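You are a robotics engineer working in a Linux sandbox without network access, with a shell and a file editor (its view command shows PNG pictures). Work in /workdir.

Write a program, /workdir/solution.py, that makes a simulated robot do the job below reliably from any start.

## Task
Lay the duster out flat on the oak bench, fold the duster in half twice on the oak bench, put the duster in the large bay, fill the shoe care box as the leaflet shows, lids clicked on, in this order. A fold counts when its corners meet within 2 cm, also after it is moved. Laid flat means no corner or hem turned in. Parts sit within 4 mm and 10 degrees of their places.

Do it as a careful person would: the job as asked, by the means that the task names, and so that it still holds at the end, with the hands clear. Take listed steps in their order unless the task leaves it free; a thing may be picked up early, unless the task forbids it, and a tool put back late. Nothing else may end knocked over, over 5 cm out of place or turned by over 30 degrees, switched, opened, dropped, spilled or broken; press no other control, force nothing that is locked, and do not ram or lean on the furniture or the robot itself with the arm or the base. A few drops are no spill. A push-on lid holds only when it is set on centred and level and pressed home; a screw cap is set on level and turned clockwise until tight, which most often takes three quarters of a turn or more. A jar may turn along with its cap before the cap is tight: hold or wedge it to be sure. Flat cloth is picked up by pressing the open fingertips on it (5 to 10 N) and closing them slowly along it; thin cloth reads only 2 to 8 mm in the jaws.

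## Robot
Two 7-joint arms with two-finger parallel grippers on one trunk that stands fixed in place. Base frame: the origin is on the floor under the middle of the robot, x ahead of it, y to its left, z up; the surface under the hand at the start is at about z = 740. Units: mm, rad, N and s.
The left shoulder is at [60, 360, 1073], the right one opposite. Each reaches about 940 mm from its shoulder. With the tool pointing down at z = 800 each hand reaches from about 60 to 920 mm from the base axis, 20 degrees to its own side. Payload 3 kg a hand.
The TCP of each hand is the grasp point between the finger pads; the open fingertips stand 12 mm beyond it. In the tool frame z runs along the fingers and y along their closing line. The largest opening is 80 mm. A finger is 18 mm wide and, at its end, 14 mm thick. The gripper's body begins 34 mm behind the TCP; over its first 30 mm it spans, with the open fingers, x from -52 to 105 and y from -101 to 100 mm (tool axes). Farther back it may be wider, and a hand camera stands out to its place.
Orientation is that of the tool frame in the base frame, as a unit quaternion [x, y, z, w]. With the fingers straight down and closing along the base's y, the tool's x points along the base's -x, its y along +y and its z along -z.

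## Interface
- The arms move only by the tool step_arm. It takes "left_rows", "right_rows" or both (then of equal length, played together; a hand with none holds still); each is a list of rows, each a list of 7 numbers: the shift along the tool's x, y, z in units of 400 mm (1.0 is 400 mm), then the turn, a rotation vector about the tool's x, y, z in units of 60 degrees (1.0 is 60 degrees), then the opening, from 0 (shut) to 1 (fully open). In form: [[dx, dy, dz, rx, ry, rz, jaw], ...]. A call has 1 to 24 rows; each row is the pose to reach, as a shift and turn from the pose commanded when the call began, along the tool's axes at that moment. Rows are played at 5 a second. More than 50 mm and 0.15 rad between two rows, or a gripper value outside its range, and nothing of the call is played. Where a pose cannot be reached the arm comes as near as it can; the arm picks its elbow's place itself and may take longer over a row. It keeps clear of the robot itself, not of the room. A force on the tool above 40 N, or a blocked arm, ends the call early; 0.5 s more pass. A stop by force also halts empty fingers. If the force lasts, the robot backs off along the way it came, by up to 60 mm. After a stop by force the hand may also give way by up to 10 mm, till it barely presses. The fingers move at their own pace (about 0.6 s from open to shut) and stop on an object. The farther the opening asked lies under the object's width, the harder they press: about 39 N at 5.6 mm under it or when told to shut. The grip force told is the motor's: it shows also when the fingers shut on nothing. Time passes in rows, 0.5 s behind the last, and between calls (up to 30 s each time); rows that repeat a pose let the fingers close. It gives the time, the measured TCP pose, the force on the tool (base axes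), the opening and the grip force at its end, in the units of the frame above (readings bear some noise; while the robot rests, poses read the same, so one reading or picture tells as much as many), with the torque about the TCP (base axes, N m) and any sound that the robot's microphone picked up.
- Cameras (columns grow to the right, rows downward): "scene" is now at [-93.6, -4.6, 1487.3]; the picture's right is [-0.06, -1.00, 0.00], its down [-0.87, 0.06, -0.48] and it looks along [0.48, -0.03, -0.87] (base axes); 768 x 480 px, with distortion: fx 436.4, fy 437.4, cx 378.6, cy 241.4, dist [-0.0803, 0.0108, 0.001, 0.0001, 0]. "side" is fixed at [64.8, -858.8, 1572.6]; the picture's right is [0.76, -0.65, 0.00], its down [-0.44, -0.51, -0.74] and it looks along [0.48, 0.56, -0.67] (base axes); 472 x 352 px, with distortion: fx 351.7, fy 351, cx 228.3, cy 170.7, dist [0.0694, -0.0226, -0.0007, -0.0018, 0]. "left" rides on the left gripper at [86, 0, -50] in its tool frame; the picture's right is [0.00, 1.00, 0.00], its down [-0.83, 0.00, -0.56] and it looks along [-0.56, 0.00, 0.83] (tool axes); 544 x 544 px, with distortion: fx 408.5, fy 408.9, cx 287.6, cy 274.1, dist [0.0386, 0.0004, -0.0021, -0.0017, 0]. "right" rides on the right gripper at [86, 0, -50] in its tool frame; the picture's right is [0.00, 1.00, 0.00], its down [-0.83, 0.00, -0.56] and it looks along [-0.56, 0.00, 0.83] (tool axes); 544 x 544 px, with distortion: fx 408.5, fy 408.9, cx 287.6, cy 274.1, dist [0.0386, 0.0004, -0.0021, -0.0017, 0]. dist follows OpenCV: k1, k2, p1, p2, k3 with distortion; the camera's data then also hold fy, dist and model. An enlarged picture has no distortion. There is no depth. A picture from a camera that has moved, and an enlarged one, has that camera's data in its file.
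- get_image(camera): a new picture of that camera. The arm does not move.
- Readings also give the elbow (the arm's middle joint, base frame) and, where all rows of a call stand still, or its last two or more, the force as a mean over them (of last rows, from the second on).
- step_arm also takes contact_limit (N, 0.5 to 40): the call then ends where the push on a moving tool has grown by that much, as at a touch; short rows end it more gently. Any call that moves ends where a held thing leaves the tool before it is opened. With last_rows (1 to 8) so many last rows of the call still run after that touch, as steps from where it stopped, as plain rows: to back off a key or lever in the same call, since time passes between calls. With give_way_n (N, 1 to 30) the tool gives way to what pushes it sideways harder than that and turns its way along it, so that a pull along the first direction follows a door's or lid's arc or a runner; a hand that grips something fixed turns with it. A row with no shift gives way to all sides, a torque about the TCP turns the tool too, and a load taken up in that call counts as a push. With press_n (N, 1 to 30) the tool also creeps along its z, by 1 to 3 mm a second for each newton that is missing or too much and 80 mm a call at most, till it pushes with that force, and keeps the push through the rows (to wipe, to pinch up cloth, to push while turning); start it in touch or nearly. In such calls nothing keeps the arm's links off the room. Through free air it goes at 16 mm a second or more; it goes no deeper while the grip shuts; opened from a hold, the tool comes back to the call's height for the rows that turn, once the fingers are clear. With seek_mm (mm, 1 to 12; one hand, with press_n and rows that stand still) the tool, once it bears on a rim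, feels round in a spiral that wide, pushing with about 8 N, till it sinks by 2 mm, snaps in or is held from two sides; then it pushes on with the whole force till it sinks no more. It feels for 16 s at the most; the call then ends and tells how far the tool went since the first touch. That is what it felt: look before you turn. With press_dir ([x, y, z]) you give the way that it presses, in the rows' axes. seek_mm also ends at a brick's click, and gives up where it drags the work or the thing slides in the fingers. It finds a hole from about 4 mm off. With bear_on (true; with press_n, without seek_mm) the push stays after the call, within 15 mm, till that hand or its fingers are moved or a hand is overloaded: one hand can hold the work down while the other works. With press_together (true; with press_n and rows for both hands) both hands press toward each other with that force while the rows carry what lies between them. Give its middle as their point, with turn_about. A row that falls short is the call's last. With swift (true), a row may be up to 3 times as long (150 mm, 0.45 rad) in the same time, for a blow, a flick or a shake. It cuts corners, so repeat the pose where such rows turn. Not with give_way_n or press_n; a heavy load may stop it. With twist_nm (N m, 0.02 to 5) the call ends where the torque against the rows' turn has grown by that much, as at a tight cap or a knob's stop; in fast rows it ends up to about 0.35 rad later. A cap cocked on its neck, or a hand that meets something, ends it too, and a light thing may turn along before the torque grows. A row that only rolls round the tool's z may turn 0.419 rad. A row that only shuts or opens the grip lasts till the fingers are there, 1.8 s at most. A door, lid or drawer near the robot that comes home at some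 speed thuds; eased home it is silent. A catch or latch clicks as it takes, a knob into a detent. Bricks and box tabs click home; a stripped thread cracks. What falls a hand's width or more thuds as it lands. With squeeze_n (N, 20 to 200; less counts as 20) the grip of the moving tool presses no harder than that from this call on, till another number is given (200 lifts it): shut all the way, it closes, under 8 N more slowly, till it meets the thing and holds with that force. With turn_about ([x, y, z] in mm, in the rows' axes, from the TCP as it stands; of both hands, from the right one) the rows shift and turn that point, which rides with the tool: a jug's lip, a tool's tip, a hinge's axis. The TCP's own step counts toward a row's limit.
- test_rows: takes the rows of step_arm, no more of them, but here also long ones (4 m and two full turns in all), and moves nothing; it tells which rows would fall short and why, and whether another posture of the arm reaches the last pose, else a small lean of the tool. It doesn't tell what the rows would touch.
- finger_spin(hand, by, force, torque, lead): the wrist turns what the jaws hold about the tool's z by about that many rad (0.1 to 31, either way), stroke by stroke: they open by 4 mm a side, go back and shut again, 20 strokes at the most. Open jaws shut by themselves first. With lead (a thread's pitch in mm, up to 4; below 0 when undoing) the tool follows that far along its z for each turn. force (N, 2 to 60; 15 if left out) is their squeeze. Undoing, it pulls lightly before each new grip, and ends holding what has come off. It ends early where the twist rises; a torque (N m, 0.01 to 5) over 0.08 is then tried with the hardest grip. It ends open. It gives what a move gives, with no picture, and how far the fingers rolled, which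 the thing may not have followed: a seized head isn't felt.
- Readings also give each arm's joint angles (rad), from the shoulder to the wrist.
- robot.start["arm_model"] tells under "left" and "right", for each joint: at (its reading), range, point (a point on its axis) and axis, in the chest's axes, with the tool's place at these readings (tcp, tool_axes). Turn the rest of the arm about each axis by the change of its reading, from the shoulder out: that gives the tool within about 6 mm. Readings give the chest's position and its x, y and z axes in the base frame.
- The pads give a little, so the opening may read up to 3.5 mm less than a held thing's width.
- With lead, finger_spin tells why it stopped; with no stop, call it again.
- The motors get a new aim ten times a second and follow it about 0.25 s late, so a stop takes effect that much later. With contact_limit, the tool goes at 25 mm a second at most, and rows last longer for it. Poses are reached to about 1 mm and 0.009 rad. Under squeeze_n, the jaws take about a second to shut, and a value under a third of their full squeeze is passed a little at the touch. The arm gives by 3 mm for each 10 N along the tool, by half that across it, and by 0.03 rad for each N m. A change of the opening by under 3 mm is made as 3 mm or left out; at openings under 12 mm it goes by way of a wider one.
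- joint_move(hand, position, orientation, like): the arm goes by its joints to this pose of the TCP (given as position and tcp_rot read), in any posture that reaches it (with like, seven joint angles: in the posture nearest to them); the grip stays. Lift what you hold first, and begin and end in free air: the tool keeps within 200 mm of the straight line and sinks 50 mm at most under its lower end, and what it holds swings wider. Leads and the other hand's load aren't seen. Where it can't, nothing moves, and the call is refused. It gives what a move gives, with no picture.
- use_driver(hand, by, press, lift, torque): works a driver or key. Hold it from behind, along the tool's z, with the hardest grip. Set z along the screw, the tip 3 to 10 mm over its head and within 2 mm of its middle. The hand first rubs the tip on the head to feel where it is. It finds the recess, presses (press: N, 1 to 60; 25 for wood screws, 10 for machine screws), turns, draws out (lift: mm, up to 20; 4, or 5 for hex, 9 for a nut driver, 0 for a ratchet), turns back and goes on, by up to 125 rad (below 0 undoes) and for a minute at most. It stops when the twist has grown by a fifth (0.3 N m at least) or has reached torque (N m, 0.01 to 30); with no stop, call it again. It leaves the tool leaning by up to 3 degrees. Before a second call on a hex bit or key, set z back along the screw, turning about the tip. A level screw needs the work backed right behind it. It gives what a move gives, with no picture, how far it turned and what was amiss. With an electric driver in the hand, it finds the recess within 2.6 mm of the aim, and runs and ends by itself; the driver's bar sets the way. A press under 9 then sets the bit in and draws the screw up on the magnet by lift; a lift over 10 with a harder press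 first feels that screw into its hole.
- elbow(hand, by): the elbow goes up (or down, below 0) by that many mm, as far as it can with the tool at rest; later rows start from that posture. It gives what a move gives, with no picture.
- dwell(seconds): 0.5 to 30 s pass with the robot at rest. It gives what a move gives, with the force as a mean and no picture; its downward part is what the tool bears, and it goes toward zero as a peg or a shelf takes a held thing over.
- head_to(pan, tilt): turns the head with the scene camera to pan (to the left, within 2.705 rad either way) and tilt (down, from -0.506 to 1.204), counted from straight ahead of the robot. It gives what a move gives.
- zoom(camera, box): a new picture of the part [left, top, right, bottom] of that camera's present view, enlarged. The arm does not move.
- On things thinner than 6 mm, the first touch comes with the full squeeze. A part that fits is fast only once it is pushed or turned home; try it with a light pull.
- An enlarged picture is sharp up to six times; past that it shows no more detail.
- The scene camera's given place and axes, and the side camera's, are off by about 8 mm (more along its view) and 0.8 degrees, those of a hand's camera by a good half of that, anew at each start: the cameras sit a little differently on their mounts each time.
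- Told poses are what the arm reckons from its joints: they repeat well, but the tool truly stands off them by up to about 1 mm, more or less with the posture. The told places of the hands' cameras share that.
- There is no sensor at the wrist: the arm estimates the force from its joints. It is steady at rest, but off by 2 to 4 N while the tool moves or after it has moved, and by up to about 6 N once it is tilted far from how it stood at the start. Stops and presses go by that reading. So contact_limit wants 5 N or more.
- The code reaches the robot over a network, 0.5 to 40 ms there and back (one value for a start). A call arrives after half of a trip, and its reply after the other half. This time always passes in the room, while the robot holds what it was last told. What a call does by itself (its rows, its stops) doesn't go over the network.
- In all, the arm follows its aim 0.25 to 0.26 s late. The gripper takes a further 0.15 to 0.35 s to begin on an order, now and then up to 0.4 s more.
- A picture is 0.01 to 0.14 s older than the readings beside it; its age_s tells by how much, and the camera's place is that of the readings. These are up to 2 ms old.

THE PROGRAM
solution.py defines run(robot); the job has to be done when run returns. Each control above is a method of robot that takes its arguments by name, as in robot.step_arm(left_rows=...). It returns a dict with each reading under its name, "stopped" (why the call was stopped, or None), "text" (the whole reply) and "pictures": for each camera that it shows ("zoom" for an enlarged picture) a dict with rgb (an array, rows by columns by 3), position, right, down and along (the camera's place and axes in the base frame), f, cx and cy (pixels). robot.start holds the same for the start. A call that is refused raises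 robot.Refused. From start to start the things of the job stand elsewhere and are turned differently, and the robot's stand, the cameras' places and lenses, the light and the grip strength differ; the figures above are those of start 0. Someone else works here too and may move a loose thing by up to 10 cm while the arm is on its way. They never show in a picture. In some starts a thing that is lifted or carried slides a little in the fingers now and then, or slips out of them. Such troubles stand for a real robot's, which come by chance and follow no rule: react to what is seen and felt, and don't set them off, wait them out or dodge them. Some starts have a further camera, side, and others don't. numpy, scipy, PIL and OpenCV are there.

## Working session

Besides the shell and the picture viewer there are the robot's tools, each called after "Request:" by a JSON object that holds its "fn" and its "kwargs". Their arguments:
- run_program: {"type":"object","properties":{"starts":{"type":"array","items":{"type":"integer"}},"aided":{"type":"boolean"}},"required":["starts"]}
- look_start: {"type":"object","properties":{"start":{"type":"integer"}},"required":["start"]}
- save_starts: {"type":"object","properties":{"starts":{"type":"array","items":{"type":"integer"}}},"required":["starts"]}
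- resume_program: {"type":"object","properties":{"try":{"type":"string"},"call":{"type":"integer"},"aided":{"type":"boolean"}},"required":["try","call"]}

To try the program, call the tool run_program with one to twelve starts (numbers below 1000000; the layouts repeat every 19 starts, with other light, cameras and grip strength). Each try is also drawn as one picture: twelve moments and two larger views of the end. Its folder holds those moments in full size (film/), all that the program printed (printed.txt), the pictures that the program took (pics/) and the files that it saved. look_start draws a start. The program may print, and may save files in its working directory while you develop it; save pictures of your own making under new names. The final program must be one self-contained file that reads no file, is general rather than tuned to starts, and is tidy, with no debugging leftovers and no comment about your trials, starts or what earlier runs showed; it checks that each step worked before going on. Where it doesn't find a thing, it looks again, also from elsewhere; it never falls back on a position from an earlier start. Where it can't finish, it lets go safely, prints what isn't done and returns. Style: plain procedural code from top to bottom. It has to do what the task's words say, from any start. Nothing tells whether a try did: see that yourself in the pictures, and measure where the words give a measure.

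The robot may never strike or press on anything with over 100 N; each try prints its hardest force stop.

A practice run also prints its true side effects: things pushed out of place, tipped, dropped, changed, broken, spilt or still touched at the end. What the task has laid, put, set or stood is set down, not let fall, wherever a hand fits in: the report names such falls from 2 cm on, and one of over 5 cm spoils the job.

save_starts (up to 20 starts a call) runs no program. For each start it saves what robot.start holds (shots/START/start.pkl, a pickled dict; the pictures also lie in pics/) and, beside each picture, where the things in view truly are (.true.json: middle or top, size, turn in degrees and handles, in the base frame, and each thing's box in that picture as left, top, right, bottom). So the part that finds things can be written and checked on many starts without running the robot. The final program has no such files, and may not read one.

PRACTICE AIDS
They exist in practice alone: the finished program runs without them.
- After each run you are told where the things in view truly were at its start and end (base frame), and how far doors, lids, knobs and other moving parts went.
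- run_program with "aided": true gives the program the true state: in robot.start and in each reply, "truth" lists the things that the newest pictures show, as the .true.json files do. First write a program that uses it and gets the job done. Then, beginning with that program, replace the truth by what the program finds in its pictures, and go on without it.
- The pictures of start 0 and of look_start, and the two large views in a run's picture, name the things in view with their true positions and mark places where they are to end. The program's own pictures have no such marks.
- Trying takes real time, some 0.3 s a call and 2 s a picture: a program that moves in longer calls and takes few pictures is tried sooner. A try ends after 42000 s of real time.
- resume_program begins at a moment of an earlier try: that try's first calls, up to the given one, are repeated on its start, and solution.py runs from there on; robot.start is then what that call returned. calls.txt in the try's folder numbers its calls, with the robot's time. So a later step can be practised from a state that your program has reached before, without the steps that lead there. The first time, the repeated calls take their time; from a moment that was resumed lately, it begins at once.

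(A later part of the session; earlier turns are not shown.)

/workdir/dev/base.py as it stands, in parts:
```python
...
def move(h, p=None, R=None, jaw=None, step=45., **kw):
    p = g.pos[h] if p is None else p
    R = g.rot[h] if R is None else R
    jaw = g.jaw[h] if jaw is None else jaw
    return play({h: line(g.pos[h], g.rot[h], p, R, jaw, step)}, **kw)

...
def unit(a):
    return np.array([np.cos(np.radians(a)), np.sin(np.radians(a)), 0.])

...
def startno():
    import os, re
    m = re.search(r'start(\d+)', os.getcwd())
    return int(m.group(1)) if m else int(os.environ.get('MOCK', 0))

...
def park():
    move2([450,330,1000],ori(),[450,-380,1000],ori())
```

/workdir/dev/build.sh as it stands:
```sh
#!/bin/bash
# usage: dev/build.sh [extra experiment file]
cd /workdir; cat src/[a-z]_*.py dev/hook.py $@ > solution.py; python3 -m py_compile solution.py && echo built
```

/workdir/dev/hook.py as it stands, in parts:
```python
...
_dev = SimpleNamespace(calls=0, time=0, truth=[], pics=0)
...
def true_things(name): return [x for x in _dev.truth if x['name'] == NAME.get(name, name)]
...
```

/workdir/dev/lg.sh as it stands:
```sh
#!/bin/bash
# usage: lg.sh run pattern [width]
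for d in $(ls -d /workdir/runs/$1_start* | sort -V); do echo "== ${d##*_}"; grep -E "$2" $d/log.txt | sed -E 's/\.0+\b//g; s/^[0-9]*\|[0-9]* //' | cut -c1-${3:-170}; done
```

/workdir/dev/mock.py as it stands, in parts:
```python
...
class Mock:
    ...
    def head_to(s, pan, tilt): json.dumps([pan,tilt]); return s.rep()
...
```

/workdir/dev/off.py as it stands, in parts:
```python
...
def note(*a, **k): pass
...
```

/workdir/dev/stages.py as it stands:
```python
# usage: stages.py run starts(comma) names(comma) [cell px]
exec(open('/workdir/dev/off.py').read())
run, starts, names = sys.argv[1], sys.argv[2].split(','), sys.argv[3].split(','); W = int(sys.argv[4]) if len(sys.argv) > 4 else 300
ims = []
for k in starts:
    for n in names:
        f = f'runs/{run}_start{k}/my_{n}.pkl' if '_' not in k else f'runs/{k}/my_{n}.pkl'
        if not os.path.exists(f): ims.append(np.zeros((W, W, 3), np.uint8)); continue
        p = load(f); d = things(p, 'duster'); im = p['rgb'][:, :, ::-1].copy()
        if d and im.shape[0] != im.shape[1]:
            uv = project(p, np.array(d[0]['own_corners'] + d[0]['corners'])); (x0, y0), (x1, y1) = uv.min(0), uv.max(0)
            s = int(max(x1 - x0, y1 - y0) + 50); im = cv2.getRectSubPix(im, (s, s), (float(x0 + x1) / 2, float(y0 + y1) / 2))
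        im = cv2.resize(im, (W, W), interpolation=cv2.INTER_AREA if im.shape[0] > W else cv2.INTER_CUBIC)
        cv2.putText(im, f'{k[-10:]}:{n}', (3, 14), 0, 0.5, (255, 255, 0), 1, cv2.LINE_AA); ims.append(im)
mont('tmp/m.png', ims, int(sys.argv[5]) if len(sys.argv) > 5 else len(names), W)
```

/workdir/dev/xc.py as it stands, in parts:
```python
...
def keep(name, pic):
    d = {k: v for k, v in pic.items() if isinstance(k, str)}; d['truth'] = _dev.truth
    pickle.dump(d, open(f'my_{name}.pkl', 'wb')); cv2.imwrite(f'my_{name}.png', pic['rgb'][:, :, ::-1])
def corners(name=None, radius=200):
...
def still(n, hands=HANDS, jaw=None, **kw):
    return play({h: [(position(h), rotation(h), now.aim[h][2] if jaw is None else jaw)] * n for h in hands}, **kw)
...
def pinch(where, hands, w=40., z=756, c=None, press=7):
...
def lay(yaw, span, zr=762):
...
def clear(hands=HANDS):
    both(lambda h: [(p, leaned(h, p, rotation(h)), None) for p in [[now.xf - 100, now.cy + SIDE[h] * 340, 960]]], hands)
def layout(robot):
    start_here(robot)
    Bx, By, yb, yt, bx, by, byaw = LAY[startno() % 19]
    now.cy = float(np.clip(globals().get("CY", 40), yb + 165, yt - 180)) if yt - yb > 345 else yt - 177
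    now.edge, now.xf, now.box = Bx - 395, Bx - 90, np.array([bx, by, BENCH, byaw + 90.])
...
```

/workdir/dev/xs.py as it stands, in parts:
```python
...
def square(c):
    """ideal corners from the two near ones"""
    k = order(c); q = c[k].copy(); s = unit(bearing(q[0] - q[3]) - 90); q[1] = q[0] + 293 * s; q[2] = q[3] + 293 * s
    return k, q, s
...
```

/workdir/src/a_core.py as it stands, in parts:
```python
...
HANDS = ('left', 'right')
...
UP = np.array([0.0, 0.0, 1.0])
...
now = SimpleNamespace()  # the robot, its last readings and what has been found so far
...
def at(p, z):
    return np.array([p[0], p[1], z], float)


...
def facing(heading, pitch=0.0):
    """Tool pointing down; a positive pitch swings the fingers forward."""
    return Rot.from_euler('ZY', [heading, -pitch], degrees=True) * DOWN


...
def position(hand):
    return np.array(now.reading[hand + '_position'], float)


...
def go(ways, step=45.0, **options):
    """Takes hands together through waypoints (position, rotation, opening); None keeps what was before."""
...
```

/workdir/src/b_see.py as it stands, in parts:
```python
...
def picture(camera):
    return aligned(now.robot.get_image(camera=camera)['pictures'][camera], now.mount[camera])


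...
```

```bash
cd /workdir; cat >> dev/xt.py <<'E'
def spread4(robot, out, hang, inset=11, side=14, w=40):
    layout(robot); _dev.truth = robot.start['truth']['things'] if isinstance(robot.start['truth'], dict) else robot.start['truth']
    c = np.array(true_things('duster')[0]['own_corners'])
    now.reading = robot.head_to(pan=0.0, tilt=0.9); park(*HANDS); corners()
    move('left', at(c[0], 900), facing(-127))
    pinch(lambda c, h, e: (c[0] - (11 + e) * unit(-37), facing(-127)), ['left'], w=40, c=c)
    go({'left': [(position('left') + 70 * UP, None, None), (at(c[3] + [130, 170, 0], 850), facing(-70), None)]}, step=35)
    c0 = c; c = corners('a', 130); note('MOVED', c[3] - c0[3]); move('right', at(c[3], 900), facing(out + 90)); keep('a2', picture('right'))
    other = unit(-164 - out) if out != -82 else 0
    pinch(lambda c, h, e: (c[3] - (inset + e) * unit(out) - side * other, facing(out + 90)), ['right'], c=c, w=w)
    lay({'left': 68, 'right': hang}, 255); now.focus = [now.xf - 130, now.cy, 740]
def ironerr(tag, q):
    c = corners(); k, Q, s = square(c); note('IRON', tag, (c[k] - Q).round().astype(int)[1:3], true_things('duster')[0]['top_z'], true_things('duster')[0]['lies_open'], (c[k[2]] - q)[:2]); return c
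E
cat > dev/x12.py <<'E'
STARTS = [0, 2, 3, 6, 9, 12, 13, 15]
CY = 40
def main(robot):
    V = STARTS.index(startno()); out, hang, inset, w = [(-37, 90, 11, 40), (-37, 65, 11, 40), (-127, 0, 11, 40), (-82, 45, 22, 58)][V % 4]
    note('VARIANT', out, hang)
    spread4(robot, out, hang, inset, w=w); q = at(position('right'), 0); u = unit(hang - 90)
    c = ironerr('before', q); move('right', at(q, 900)); keep('b1', picture('right'))
    ridge = q + 8 * u; inward = (6, 14)[V // 4]
    go({'right': [(at(ridge + 3 * u, 790), None, 0), (at(ridge + 3 * u, 770), None, 0)]})
    go({'right': [(at(ridge + (3 - 0.6 * inward) * u, 764), None, 0), (at(ridge + (3 - inward) * u, 754), None, 0)]}, step=4); still(3, ['right'], press_n=6)
    move('right', at(q, 900), jaw=60); keep('b2', picture('right')); clear(); corners('b', 230); ironerr('after', q)
E
dev/build.sh dev/xc.py dev/xs.py dev/xt.py dev/x12.py; for k in 0 6; do python3 dev/mock.py $k; grep -i "error\|Traceback\|END\|VARIANT" /tmp/mockrun/log.txt | cut -c1-200; done
```

```text
built
0 ok 37.3
0|0 VARIANT -37 90
29|37 END real 0.15
6 ok 37.1
0|0 VARIANT -82 45
29|37 END real 0.15
```

Request:
{"fn": "run_program", "kwargs": {"starts": [0,2,3,6,9,12,13,15], "aided": true}}

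```text
start 0: the program ran to its end; ended at 43 s after 29 calls; force stops 0; side effects: none; picture: runs/036_start0/film.png
truly, at the start (base frame, mm): duster middle [439.0, -38.0, 758.0], its own corners [[504.0, -127.0, 757.0], [449.0, -74.0, 741.0], [364.0, -21.0, 741.0], [402.0, -136.0, 746.0]], 27% lying open; oak bench top [645.0, -62.0, 740.0], turned -90.0 degrees; large bay top [488.0, -406.0, 748.0], turned -96.0 degrees; shoe care box middle [550.0, -412.0, 758.0], turned -96.0 degrees; polish tin middle [471.0, 247.0, 755.0], turned -94.0 degrees; polish tin middle [482.0, 397.0, 755.0], turned -94.0 degrees; polish tin middle [476.0, 322.0, 755.0], turned -94.0 degrees; polish dauber middle [692.0, 326.0, 790.0], turned -94.0 degrees; polish dauber middle [697.0, 386.0, 790.0], turned -94.0 degrees; shining brush middle [631.0, 270.0, 763.0], turned -94.0 degrees; polish lid middle [561.0, 316.0, 750.0], turned -94.0 degrees; polish lid middle [555.0, 241.0, 750.0], turned -94.0 degrees; polish lid middle [567.0, 390.0, 750.0], turned -94.0 degrees; polish tray middle [576.0, 315.0, 756.0], turned -94.0 degrees; shoe care leaflet middle [775.0, -62.0, 873.0], turned -90.0 degrees
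truly, at the end (base frame, mm): duster middle [437.0, 13.0, 741.0], its own corners [[543.0, 153.0, 759.0], [303.0, 160.0, 741.0], [288.0, -131.0, 748.0], [555.0, -114.0, 751.0]], 90% lying open; oak bench top [645.0, -62.0, 740.0], turned -90.0 degrees; large bay top [488.0, -406.0, 748.0], turned -96.0 degrees; shoe care box middle [550.0, -412.0, 758.0], turned -96.0 degrees; polish tin middle [471.0, 247.0, 755.0], turned -94.0 degrees; polish tin middle [482.0, 397.0, 755.0], turned -94.0 degrees; polish tin middle [476.0, 322.0, 755.0], turned -94.0 degrees; polish dauber middle [692.0, 326.0, 790.0], turned -94.0 degrees; polish dauber middle [697.0, 386.0, 790.0], turned -94.0 degrees; shining brush middle [631.0, 270.0, 763.0], turned -94.0 degrees; polish lid middle [561.0, 316.0, 750.0], turned -94.0 degrees; polish lid middle [555.0, 241.0, 750.0], turned -94.0 degrees; polish lid middle [567.0, 390.0, 750.0], turned -94.0 degrees; polish tray middle [576.0, 315.0, 756.0], turned -94.0 degrees; yellow t-shirt middle [742.0, 549.0, 772.0], its own corners (two of the hem, then the upper outer ends) [[821.0, 553.0, 741.0], [749.0, 545.0, 741.0], [693.0, 648.0, 741.0], [796.0, 472.0, 741.0]], the middle of its top edge [658.0, 572.0, 745.0], 20% lying open; shoe care leaflet middle [775.0, -62.0, 873.0], turned -90.0 degrees

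start 2: the program ran to its end; ended at 44 s after 29 calls; force stops 0; side effects: none; picture: runs/036_start2/film.png
truly, at the start (base frame, mm): duster middle [539.0, 62.0, 758.0], its own corners [[604.0, -27.0, 757.0], [549.0, 26.0, 741.0], [464.0, 79.0, 741.0], [502.0, -36.0, 746.0]], 27% lying open; oak bench top [745.0, 38.0, 740.0], turned -90.0 degrees; large bay top [617.0, -260.0, 748.0], turned -98.0 degrees; shoe care box middle [679.0, -268.0, 758.0], turned -98.0 degrees; polish tin middle [560.0, 293.0, 755.0], turned -90.0 degrees; polish tin middle [560.0, 443.0, 755.0], turned -90.0 degrees; polish tin middle [560.0, 368.0, 755.0], turned -90.0 degrees; polish dauber middle [775.0, 388.0, 790.0], turned -90.0 degrees; polish dauber middle [775.0, 448.0, 790.0], turned -90.0 degrees; shining brush middle [718.0, 328.0, 763.0], turned -90.0 degrees; polish lid middle [645.0, 368.0, 750.0], turned -90.0 degrees; polish lid middle [645.0, 293.0, 750.0], turned -90.0 degrees; polish lid middle [645.0, 443.0, 750.0], turned -90.0 degrees; shoe care leaflet middle [875.0, 38.0, 873.0], turned -90.0 degrees
truly, at the end (base frame, mm): duster middle [532.0, 34.0, 741.0], its own corners [[677.0, 182.0, 743.0], [385.0, 174.0, 741.0], [390.0, -119.0, 750.0], [681.0, -103.0, 741.0]], 99% lying open; oak bench top [745.0, 38.0, 740.0], turned -90.0 degrees; large bay top [617.0, -260.0, 748.0], turned -98.0 degrees; shoe care box middle [679.0, -268.0, 758.0], turned -98.0 degrees; polish tin middle [560.0, 293.0, 755.0], turned -90.0 degrees; polish tin middle [560.0, 443.0, 755.0], turned -90.0 degrees; polish tin middle [560.0, 368.0, 755.0], turned -90.0 degrees; polish dauber middle [775.0, 388.0, 790.0], turned -90.0 degrees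; polish dauber middle [775.0, 448.0, 790.0], turned -90.0 degrees; shining brush middle [718.0, 328.0, 763.0], turned -90.0 degrees; polish lid middle [645.0, 368.0, 750.0], turned -90.0 degrees; polish lid middle [645.0, 293.0, 750.0], turned -90.0 degrees; polish lid middle [645.0, 443.0, 750.0], turned -90.0 degrees; polish tray middle [660.0, 368.0, 756.0], turned -90.0 degrees; yellow t-shirt middle [842.0, 649.0, 772.0], its own corners (two of the hem, then the upper outer ends) [[921.0, 653.0, 741.0], [849.0, 645.0, 741.0], [793.0, 748.0, 741.0], [896.0, 572.0, 741.0]], the middle of its top edge [758.0, 672.0, 745.0], 20% lying open

start 3: the program ran to its end; ended at 43 s after 29 calls; force stops 1, the hardest at 47 N; side effects: none; picture: runs/036_start3/film.png
truly, at the start (base frame, mm): duster middle [539.0, -38.0, 758.0], its own corners [[604.0, -127.0, 757.0], [549.0, -74.0, 741.0], [464.0, -21.0, 741.0], [502.0, -136.0, 746.0]], 27% lying open; oak bench top [745.0, -62.0, 740.0], turned -90.0 degrees; large bay top [568.0, -354.0, 748.0], turned -105.0 degrees; shoe care box middle [629.0, -370.0, 758.0], turned -105.0 degrees; polish tin middle [574.0, 218.0, 755.0], turned -91.0 degrees; polish tin middle [576.0, 368.0, 755.0], turned -91.0 degrees; polish tin middle [575.0, 293.0, 755.0], turned -91.0 degrees; polish dauber middle [790.0, 310.0, 790.0], turned -91.0 degrees; polish dauber middle [791.0, 370.0, 790.0], turned -91.0 degrees; shining brush middle [733.0, 251.0, 763.0], turned -91.0 degrees; polish lid middle [660.0, 292.0, 750.0], turned -91.0 degrees; polish lid middle [659.0, 217.0, 750.0], turned -91.0 degrees; polish lid middle [661.0, 367.0, 750.0], turned -91.0 degrees; polish tray middle [675.0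, 292.0, 756.0], turned -91.0 degrees; shoe care leaflet middle [875.0, -62.0, 873.0], turned -90.0 degrees
truly, at the end (base frame, mm): duster middle [537.0, -8.0, 742.0], its own corners [[683.0, 137.0, 741.0], [392.0, 133.0, 741.0], [396.0, -162.0, 747.0], [683.0, -144.0, 742.0]], 96% lying open; oak bench top [745.0, -62.0, 740.0], turned -90.0 degrees; large bay top [568.0, -354.0, 748.0], turned -105.0 degrees; shoe care box middle [629.0, -370.0, 758.0], turned -105.0 degrees; polish tin middle [574.0, 218.0, 755.0], turned -91.0 degrees; polish tin middle [576.0, 368.0, 755.0], turned -91.0 degrees; polish tin middle [575.0, 293.0, 755.0], turned -91.0 degrees; polish dauber middle [790.0, 310.0, 790.0], turned -91.0 degrees; polish dauber middle [791.0, 370.0, 790.0], turned -91.0 degrees; shining brush middle [733.0, 251.0, 763.0], turned -91.0 degrees; polish lid middle [660.0, 292.0, 750.0], turned -91.0 degrees; polish lid middle [659.0, 217.0, 750.0], turned -91.0 degrees; polish lid middle [661.0, 367.0, 750.0], turned -91.0 degrees; polish tray middle [675.0, 292.0, 756.0], turned -91.0 degrees; yellow t-shirt middle [842.0, 549.0, 772.0], its own corners (two of the hem, then the upper outer ends) [[921.0, 553.0, 741.0], [849.0, 545.0, 741.0], [793.0, 648.0, 741.0], [896.0, 472.0, 741.0]], the middle of its top edge [758.0, 572.0, 745.0], 20% lying open; shoe care leaflet middle [875.0, -62.0, 873.0], turned -90.0 degrees

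start 6: the program ran to its end; ended at 44 s after 29 calls; force stops 0; side effects: none; picture: runs/036_start6/film.png
truly, at the start (base frame, mm): duster middle [439.0, 12.0, 758.0], its own corners [[504.0, -77.0, 757.0], [449.0, -24.0, 741.0], [364.0, 29.0, 741.0], [402.0, -86.0, 746.0]], 27% lying open; oak bench top [645.0, -12.0, 740.0], turned -90.0 degrees; large bay top [481.0, -314.0, 748.0], turned -121.0 degrees; shoe care box middle [535.0, -346.0, 758.0], turned -121.0 degrees; polish tin middle [474.0, 269.0, 755.0], turned -90.0 degrees; polish tin middle [473.0, 419.0, 755.0], turned -90.0 degrees; polish tin middle [473.0, 344.0, 755.0], turned -90.0 degrees; polish dauber middle [688.0, 366.0, 790.0], turned -90.0 degrees; polish dauber middle [688.0, 426.0, 790.0], turned -90.0 degrees; shining brush middle [632.0, 305.0, 763.0], turned -90.0 degrees; polish lid middle [558.0, 344.0, 750.0], turned -90.0 degrees; polish lid middle [559.0, 269.0, 750.0], turned -90.0 degrees; polish lid middle [558.0, 419.0, 750.0], turned -90.0 degrees; polish tray middle [573.0, 345.0, 756.0], turned -90.0 degrees; shoe care leaflet middle [775.0, -12.0, 873.0], turned -90.0 degrees
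truly, at the end (base frame, mm): duster middle [430.0, 23.0, 741.0], its own corners [[574.0, 171.0, 743.0], [281.0, 165.0, 741.0], [289.0, -131.0, 748.0], [564.0, -93.0, 741.0]], 99% lying open; oak bench top [645.0, -12.0, 740.0], turned -90.0 degrees; large bay top [481.0, -314.0, 748.0], turned -121.0 degrees; shoe care box middle [535.0, -346.0, 758.0], turned -121.0 degrees; polish tin middle [474.0, 269.0, 755.0], turned -90.0 degrees; polish tin middle [473.0, 419.0, 755.0], turned -90.0 degrees; polish tin middle [473.0, 344.0, 755.0], turned -90.0 degrees; polish dauber middle [688.0, 366.0, 790.0], turned -90.0 degrees; polish dauber middle [688.0, 426.0, 790.0], turned -90.0 degrees; shining brush middle [632.0, 305.0, 763.0], turned -90.0 degrees; polish lid middle [558.0, 344.0, 750.0], turned -90.0 degrees; polish lid middle [559.0, 269.0, 750.0], turned -90.0 degrees; polish lid middle [558.0, 419.0, 750.0], turned -90.0 degrees; polish tray middle [573.0, 345.0, 756.0], turned -90.0 degrees; yellow t-shirt middle [742.0, 599.0, 772.0], its own corners (two of the hem, then the upper outer ends) [[821.0, 603.0, 741.0], [749.0, 595.0, 741.0], [693.0, 698.0, 741.0], [796.0, 522.0, 741.0]], the middle of its top edge [658.0, 622.0, 745.0], 20% lying open; shoe care leaflet middle [775.0, -12.0, 873.0], turned -90.0 degrees

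start 9: the program ran to its end; ended at 45 s after 29 calls; force stops 0; side effects: none; picture: runs/036_start9/film.png
truly, at the start (base frame, mm): duster middle [489.0, 62.0, 758.0], its own corners [[554.0, -27.0, 757.0], [499.0, 26.0, 741.0], [414.0, 79.0, 741.0], [452.0, -36.0, 746.0]], 27% lying open; oak bench top [695.0, 38.0, 740.0], turned -90.0 degrees; large bay top [555.0, -264.0, 748.0], turned -121.0 degrees; shoe care box middle [609.0, -296.0, 758.0], turned -121.0 degrees; polish tin middle [538.0, 334.0, 755.0], turned -93.0 degrees; polish tin middle [546.0, 484.0, 755.0], turned -93.0 degrees; polish tin middle [542.0, 409.0, 755.0], turned -93.0 degrees; polish dauber middle [758.0, 418.0, 790.0], turned -93.0 degrees; polish dauber middle [761.0, 478.0, 790.0], turned -93.0 degrees; shining brush middle [698.0, 361.0, 763.0], turned -93.0 degrees; polish lid middle [627.0, 405.0, 750.0], turned -93.0 degrees; polish lid middle [623.0, 330.0, 750.0], turned -93.0 degrees; polish lid middle [631.0, 480.0, 750.0], turned -93.0 degrees; polish tray middle [642.0, 404.0, 756.0], turned -93.0 degrees; shoe care leaflet middle [835.0, 43.0, 873.0], turned -90.0 degrees
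truly, at the end (base frame, mm): duster middle [481.0, 29.0, 741.0], its own corners [[626.0, 174.0, 745.0], [335.0, 169.0, 741.0], [338.0, -124.0, 748.0], [630.0, -110.0, 741.0]], 99% lying open; oak bench top [695.0, 38.0, 740.0], turned -90.0 degrees; large bay top [555.0, -264.0, 748.0], turned -121.0 degrees; shoe care box middle [609.0, -296.0, 758.0], turned -121.0 degrees; polish tin middle [538.0, 334.0, 755.0], turned -93.0 degrees; polish tin middle [546.0, 484.0, 755.0], turned -93.0 degrees; polish tin middle [542.0, 409.0, 755.0], turned -93.0 degrees; polish dauber middle [758.0, 418.0, 790.0], turned -93.0 degrees; polish dauber middle [761.0, 478.0, 790.0], turned -93.0 degrees; shining brush middle [698.0, 361.0, 763.0], turned -93.0 degrees; polish lid middle [627.0, 405.0, 750.0], turned -93.0 degrees; polish lid middle [623.0, 330.0, 750.0], turned -93.0 degrees; polish lid middle [631.0, 480.0, 750.0], turned -93.0 degrees; polish tray middle [642.0, 404.0, 756.0], turned -93.0 degrees; yellow t-shirt middle [792.0, 649.0, 772.0], its own corners (two of the hem, then the upper outer ends) [[871.0, 653.0, 741.0], [799.0, 645.0, 741.0], [743.0, 748.0, 741.0], [846.0, 572.0, 741.0]], the middle of its top edge [708.0, 672.0, 745.0], 20% lying open

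start 12: the program ran to its end; ended at 46 s after 29 calls; force stops 0; side effects: none; picture: runs/036_start12/film.png
truly, at the start (base frame, mm): duster middle [439.0, -138.0, 758.0], its own corners [[504.0, -227.0, 757.0], [449.0, -174.0, 741.0], [364.0, -121.0, 741.0], [402.0, -236.0, 746.0]], 27% lying open; oak bench top [645.0, -162.0, 740.0], turned -90.0 degrees; large bay top [458.0, -450.0, 748.0], turned -115.0 degrees; shoe care box middle [515.0, -475.0, 758.0], turned -115.0 degrees; polish tin middle [458.0, 122.0, 755.0], turned -94.0 degrees; polish tin middle [469.0, 272.0, 755.0], turned -94.0 degrees; polish tin middle [464.0, 197.0, 755.0], turned -94.0 degrees; polish dauber middle [680.0, 201.0, 790.0], turned -94.0 degrees; polish dauber middle [684.0, 261.0, 790.0], turned -94.0 degrees; shining brush middle [618.0, 145.0, 763.0], turned -94.0 degrees; polish lid middle [549.0, 190.0, 750.0], turned -94.0 degrees; polish lid middle [543.0, 116.0, 750.0], turned -94.0 degrees; polish lid middle [554.0, 265.0, 750.0], turned -94.0 degrees; shoe care leaflet middle [788.0, -174.0, 873.0], turned -92.0 degrees; polish tray middle [563.0, 189.0, 756.0], turned -94.0 degrees
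truly, at the end (base frame, mm): duster middle [436.0, -113.0, 741.0], its own corners [[581.0, 32.0, 741.0], [291.0, 28.0, 741.0], [292.0, -265.0, 747.0], [582.0, -253.0, 741.0]], 99% lying open; oak bench top [645.0, -162.0, 740.0], turned -90.0 degrees; large bay top [458.0, -450.0, 748.0], turned -115.0 degrees; shoe care box middle [515.0, -475.0, 758.0], turned -115.0 degrees; polish tin middle [458.0, 122.0, 755.0], turned -94.0 degrees; polish tin middle [469.0, 272.0, 755.0], turned -94.0 degrees; polish tin middle [464.0, 197.0, 755.0], turned -94.0 degrees; polish dauber middle [680.0, 201.0, 790.0], turned -94.0 degrees; polish dauber middle [684.0, 261.0, 790.0], turned -94.0 degrees; shining brush middle [618.0, 145.0, 763.0], turned -94.0 degrees; polish lid middle [549.0, 190.0, 750.0], turned -94.0 degrees; polish lid middle [543.0, 116.0, 750.0], turned -94.0 degrees; polish lid middle [554.0, 265.0, 750.0], turned -94.0 degrees; polish tray middle [563.0, 189.0, 756.0], turned -94.0 degrees; yellow t-shirt middle [742.0, 449.0, 772.0], its own corners (two of the hem, then the upper outer ends) [[821.0, 453.0, 741.0], [749.0, 445.0, 741.0], [693.0, 548.0, 741.0], [797.0, 372.0, 741.0]], the middle of its top edge [658.0, 472.0, 745.0], 20% lying open; shoe care leaflet middle [788.0, -174.0, 873.0], turned -92.0 degrees

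start 13: the program ran to its end; ended at 45 s after 29 calls; force stops 1, the hardest at 43 N; side effects: none; picture: runs/036_start13/film.png
truly, at the start (base frame, mm): duster middle [489.0, -38.0, 758.0], its own corners [[554.0, -127.0, 757.0], [499.0, -74.0, 741.0], [414.0, -21.0, 741.0], [452.0, -136.0, 746.0]], 27% lying open; oak bench top [695.0, -62.0, 740.0], turned -90.0 degrees; large bay top [545.0, -414.0, 748.0], turned -86.0 degrees; shoe care box middle [607.0, -409.0, 758.0], turned -86.0 degrees; polish tin middle [508.0, 211.0, 755.0], turned -93.0 degrees; polish tin middle [515.0, 360.0, 755.0], turned -93.0 degrees; polish tin middle [511.0, 285.0, 755.0], turned -93.0 degrees; polish dauber middle [727.0, 296.0, 790.0], turned -93.0 degrees; polish dauber middle [730.0, 356.0, 790.0], turned -93.0 degrees; shining brush middle [667.0, 238.0, 763.0], turned -93.0 degrees; polish lid middle [596.0, 282.0, 750.0], turned -93.0 degrees; polish lid middle [593.0, 207.0, 750.0], turned -93.0 degrees; polish lid middle [600.0, 357.0, 750.0], turned -93.0 degrees; polish tray middle [611.0, 281.0, 756.0], turned -93.0 degrees; shoe care leaflet middle [825.0, -62.0, 873.0], turned -90.0 degrees
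truly, at the end (base frame, mm): duster middle [484.0, -17.0, 741.0], its own corners [[635.0, 123.0, 741.0], [345.0, 127.0, 741.0], [338.0, -166.0, 747.0], [626.0, -160.0, 746.0]], 98% lying open; oak bench top [695.0, -62.0, 740.0], turned -90.0 degrees; large bay top [545.0, -414.0, 748.0], turned -86.0 degrees; shoe care box middle [607.0, -409.0, 758.0], turned -86.0 degrees; polish tin middle [508.0, 211.0, 755.0], turned -93.0 degrees; polish tin middle [515.0, 360.0, 755.0], turned -93.0 degrees; polish tin middle [511.0, 285.0, 755.0], turned -93.0 degrees; polish dauber middle [727.0, 296.0, 790.0], turned -93.0 degrees; polish dauber middle [730.0, 356.0, 790.0], turned -93.0 degrees; shining brush middle [667.0, 238.0, 763.0], turned -93.0 degrees; polish lid middle [596.0, 282.0, 750.0], turned -93.0 degrees; polish lid middle [593.0, 207.0, 750.0], turned -93.0 degrees; polish lid middle [600.0, 357.0, 750.0], turned -93.0 degrees; polish tray middle [611.0, 281.0, 756.0], turned -93.0 degrees; yellow t-shirt middle [792.0, 549.0, 772.0], its own corners (two of the hem, then the upper outer ends) [[871.0, 553.0, 741.0], [799.0, 545.0, 741.0], [743.0, 647.0, 741.0], [847.0, 472.0, 741.0]], the middle of its top edge [708.0, 571.0, 745.0], 20% lying open

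start 15: the program ran to its end; ended at 45 s after 29 calls; force stops 0; side effects: none; picture: runs/036_start15/film.png
truly, at the start (base frame, mm): duster middle [589.0, 12.0, 758.0], its own corners [[654.0, -77.0, 757.0], [599.0, -23.0, 741.0], [514.0, 29.0, 741.0], [552.0, -86.0, 746.0]], 27% lying open; oak bench top [795.0, -12.0, 740.0], turned -90.0 degrees; large bay top [605.0, -251.0, 748.0], turned -112.0 degrees; shoe care box middle [664.0, -274.0, 758.0], turned -112.0 degrees; polish tin middle [608.0, 295.0, 755.0], turned -98.0 degrees; polish tin middle [629.0, 443.0, 755.0], turned -98.0 degrees; polish tin middle [619.0, 369.0, 755.0], turned -98.0 degrees; polish dauber middle [835.0, 359.0, 790.0], turned -98.0 degrees; polish dauber middle [843.0, 418.0, 790.0], turned -98.0 degrees; shining brush middle [770.0, 307.0, 763.0], turned -98.0 degrees; polish lid middle [703.0, 357.0, 750.0], turned -98.0 degrees; polish lid middle [692.0, 283.0, 750.0], turned -98.0 degrees; polish lid middle [713.0, 431.0, 750.0], turned -98.0 degrees; polish tray middle [718.0, 355.0, 756.0], turned -98.0 degrees
truly, at the end (base frame, mm): duster middle [579.0, 43.0, 741.0], its own corners [[732.0, 179.0, 741.0], [442.0, 192.0, 741.0], [425.0, -101.0, 746.0], [693.0, -82.0, 741.0]], 99% lying open; oak bench top [795.0, -12.0, 740.0], turned -90.0 degrees; large bay top [605.0, -251.0, 748.0], turned -112.0 degrees; shoe care box middle [664.0, -274.0, 758.0], turned -112.0 degrees; polish tin middle [608.0, 295.0, 755.0], turned -98.0 degrees; polish tin middle [629.0, 443.0, 755.0], turned -98.0 degrees; polish tin middle [619.0, 369.0, 755.0], turned -98.0 degrees; polish dauber middle [835.0, 359.0, 790.0], turned -98.0 degrees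; polish dauber middle [843.0, 418.0, 790.0], turned -98.0 degrees; shining brush middle [770.0, 307.0, 763.0], turned -98.0 degrees; polish lid middle [703.0, 357.0, 750.0], turned -98.0 degrees; polish lid middle [692.0, 283.0, 750.0], turned -98.0 degrees; polish lid middle [713.0, 431.0, 750.0], turned -98.0 degrees; polish tray middle [718.0, 355.0, 756.0], turned -98.0 degrees; yellow t-shirt middle [892.0, 599.0, 772.0], its own corners (two of the hem, then the upper outer ends) [[971.0, 604.0, 741.0], [899.0, 595.0, 741.0], [843.0, 698.0, 741.0], [946.0, 522.0, 741.0]], the middle of its top edge [808.0, 622.0, 745.0], 20% lying open; shoe care leaflet middle [936.0, -15.0, 873.0], turned -90.0 degrees
```

```bash
cd /workdir; dev/lg.sh 036 "VARIANT|IRON|MOVED|pinch. right|TEXT|Error" 135; python3 dev/stages.py 036 0,2,3,6,9,12,13,15 a2,b1,b2,b 220 8
```

```text
== start0
VARIANT -37 90
MOVED [71,-2,-5]
pinch0 right [472.3,-118.5,753.6] F [0.20,-1.9,8.2] open 2.3 39.5
IRON before [[-53,8,18],[-20,30,10]] 761 0.91 [6.2,-2.1]
IRON after [[-53,8,18],[-26,32,3]] 759 0.90 [0.20,-0.10]
== start2
VARIANT -37 65
MOVED [63,-4,-5]
pinch0 right [564.6,-20.5,753.9] F [-2.5,-0.60,8.4] open 2.4 43.9
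IRON before [[-1,3,2],[-9,12,-9]] 752 0.99 [18.9,-17.4]
IRON after [[-1,3,2],[-2,11,-9]] 750 0.99 [25.9,-18.4]
== start3
VARIANT -127 0
MOVED [11,-4,-5]
pinch0 right [510.5,-121.7,753.6] F [1.3,0.30,6.6] open 2.5 31.5
  TEXT stopped in row 15 (left hand): the force on the tool passed its limit at 47 N (the readings are from after the stop) (hand on th
IRON before [[-2,0,0],[-10,16,-6]] 758 0.96 [24.2,-16.3]
IRON after [[-2,0,0],[-6,14,-5]] 753 0.96 [28.2,-18.3]
== start6
VARIANT -82 45
MOVED [68,-5,-5]
pinch0 right [468.3,-68.8,753.6] F [0.30,-2.2,5.9] open 2.4 34.2
IRON before [[0,-2,2],[-14,35,-7]] 758 0.98 [13,-11.2]
IRON after [[0,-2,2],[-18,30,-7]] 751 0.99 [9,-16.2]
== start9
VARIANT -37 90
MOVED [71,-3,-5]
pinch0 right [524,-19,754.3] F [-0.80,0.10,5.9] open 2.2 42.5
IRON before [[-2,2,4],[-5,14,-7]] 751 0.99 [20.2,-20.9]
IRON after [[-2,2,4],[-1,11,-7]] 750 0.99 [24.2,-23.9]
== start12
VARIANT -37 65
MOVED [37,-5,-5]
pinch0 right [438.2,-224,754.2] F [0.90,0.60,0.20] open 2.4 41
IRON before [[-3,3,0],[-12,11,-5]] 754 0.99 [17.3,-13.2]
IRON after [[-3,3,0],[-3,11,-6]] 748 0.99 [26.3,-13.2]
== start13
VARIANT -127 0
MOVED [20,-6,-5]
pinch0 right [468.4,-124.1,753.9] F [-1.8,0.30,7.6] open 2.2 43.2
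  TEXT stopped in row 15 (right hand): the force on the tool passed its limit at 43 N (the readings are from after the stop) (hand on t
IRON before [[-3,2,0],[-7,17,5]] 756 0.98 [18,-19.9]
IRON after [[-3,3,0],[-5,13,-1]] 753 0.98 [20,-23.9]
== start15
VARIANT -82 45
MOVED [32,-6,-5]
pinch0 right [582,-68.8,754.5] F [-0.50,-0.60,7.5] open 2.3 31.1
IRON before [[-3,4,0],[-23,33,-5]] 749 0.99 [-11.1,-13.5]
IRON after [[-3,4,0],[-25,36,-5]] 747 0.99 [-13.1,-10.5]
```

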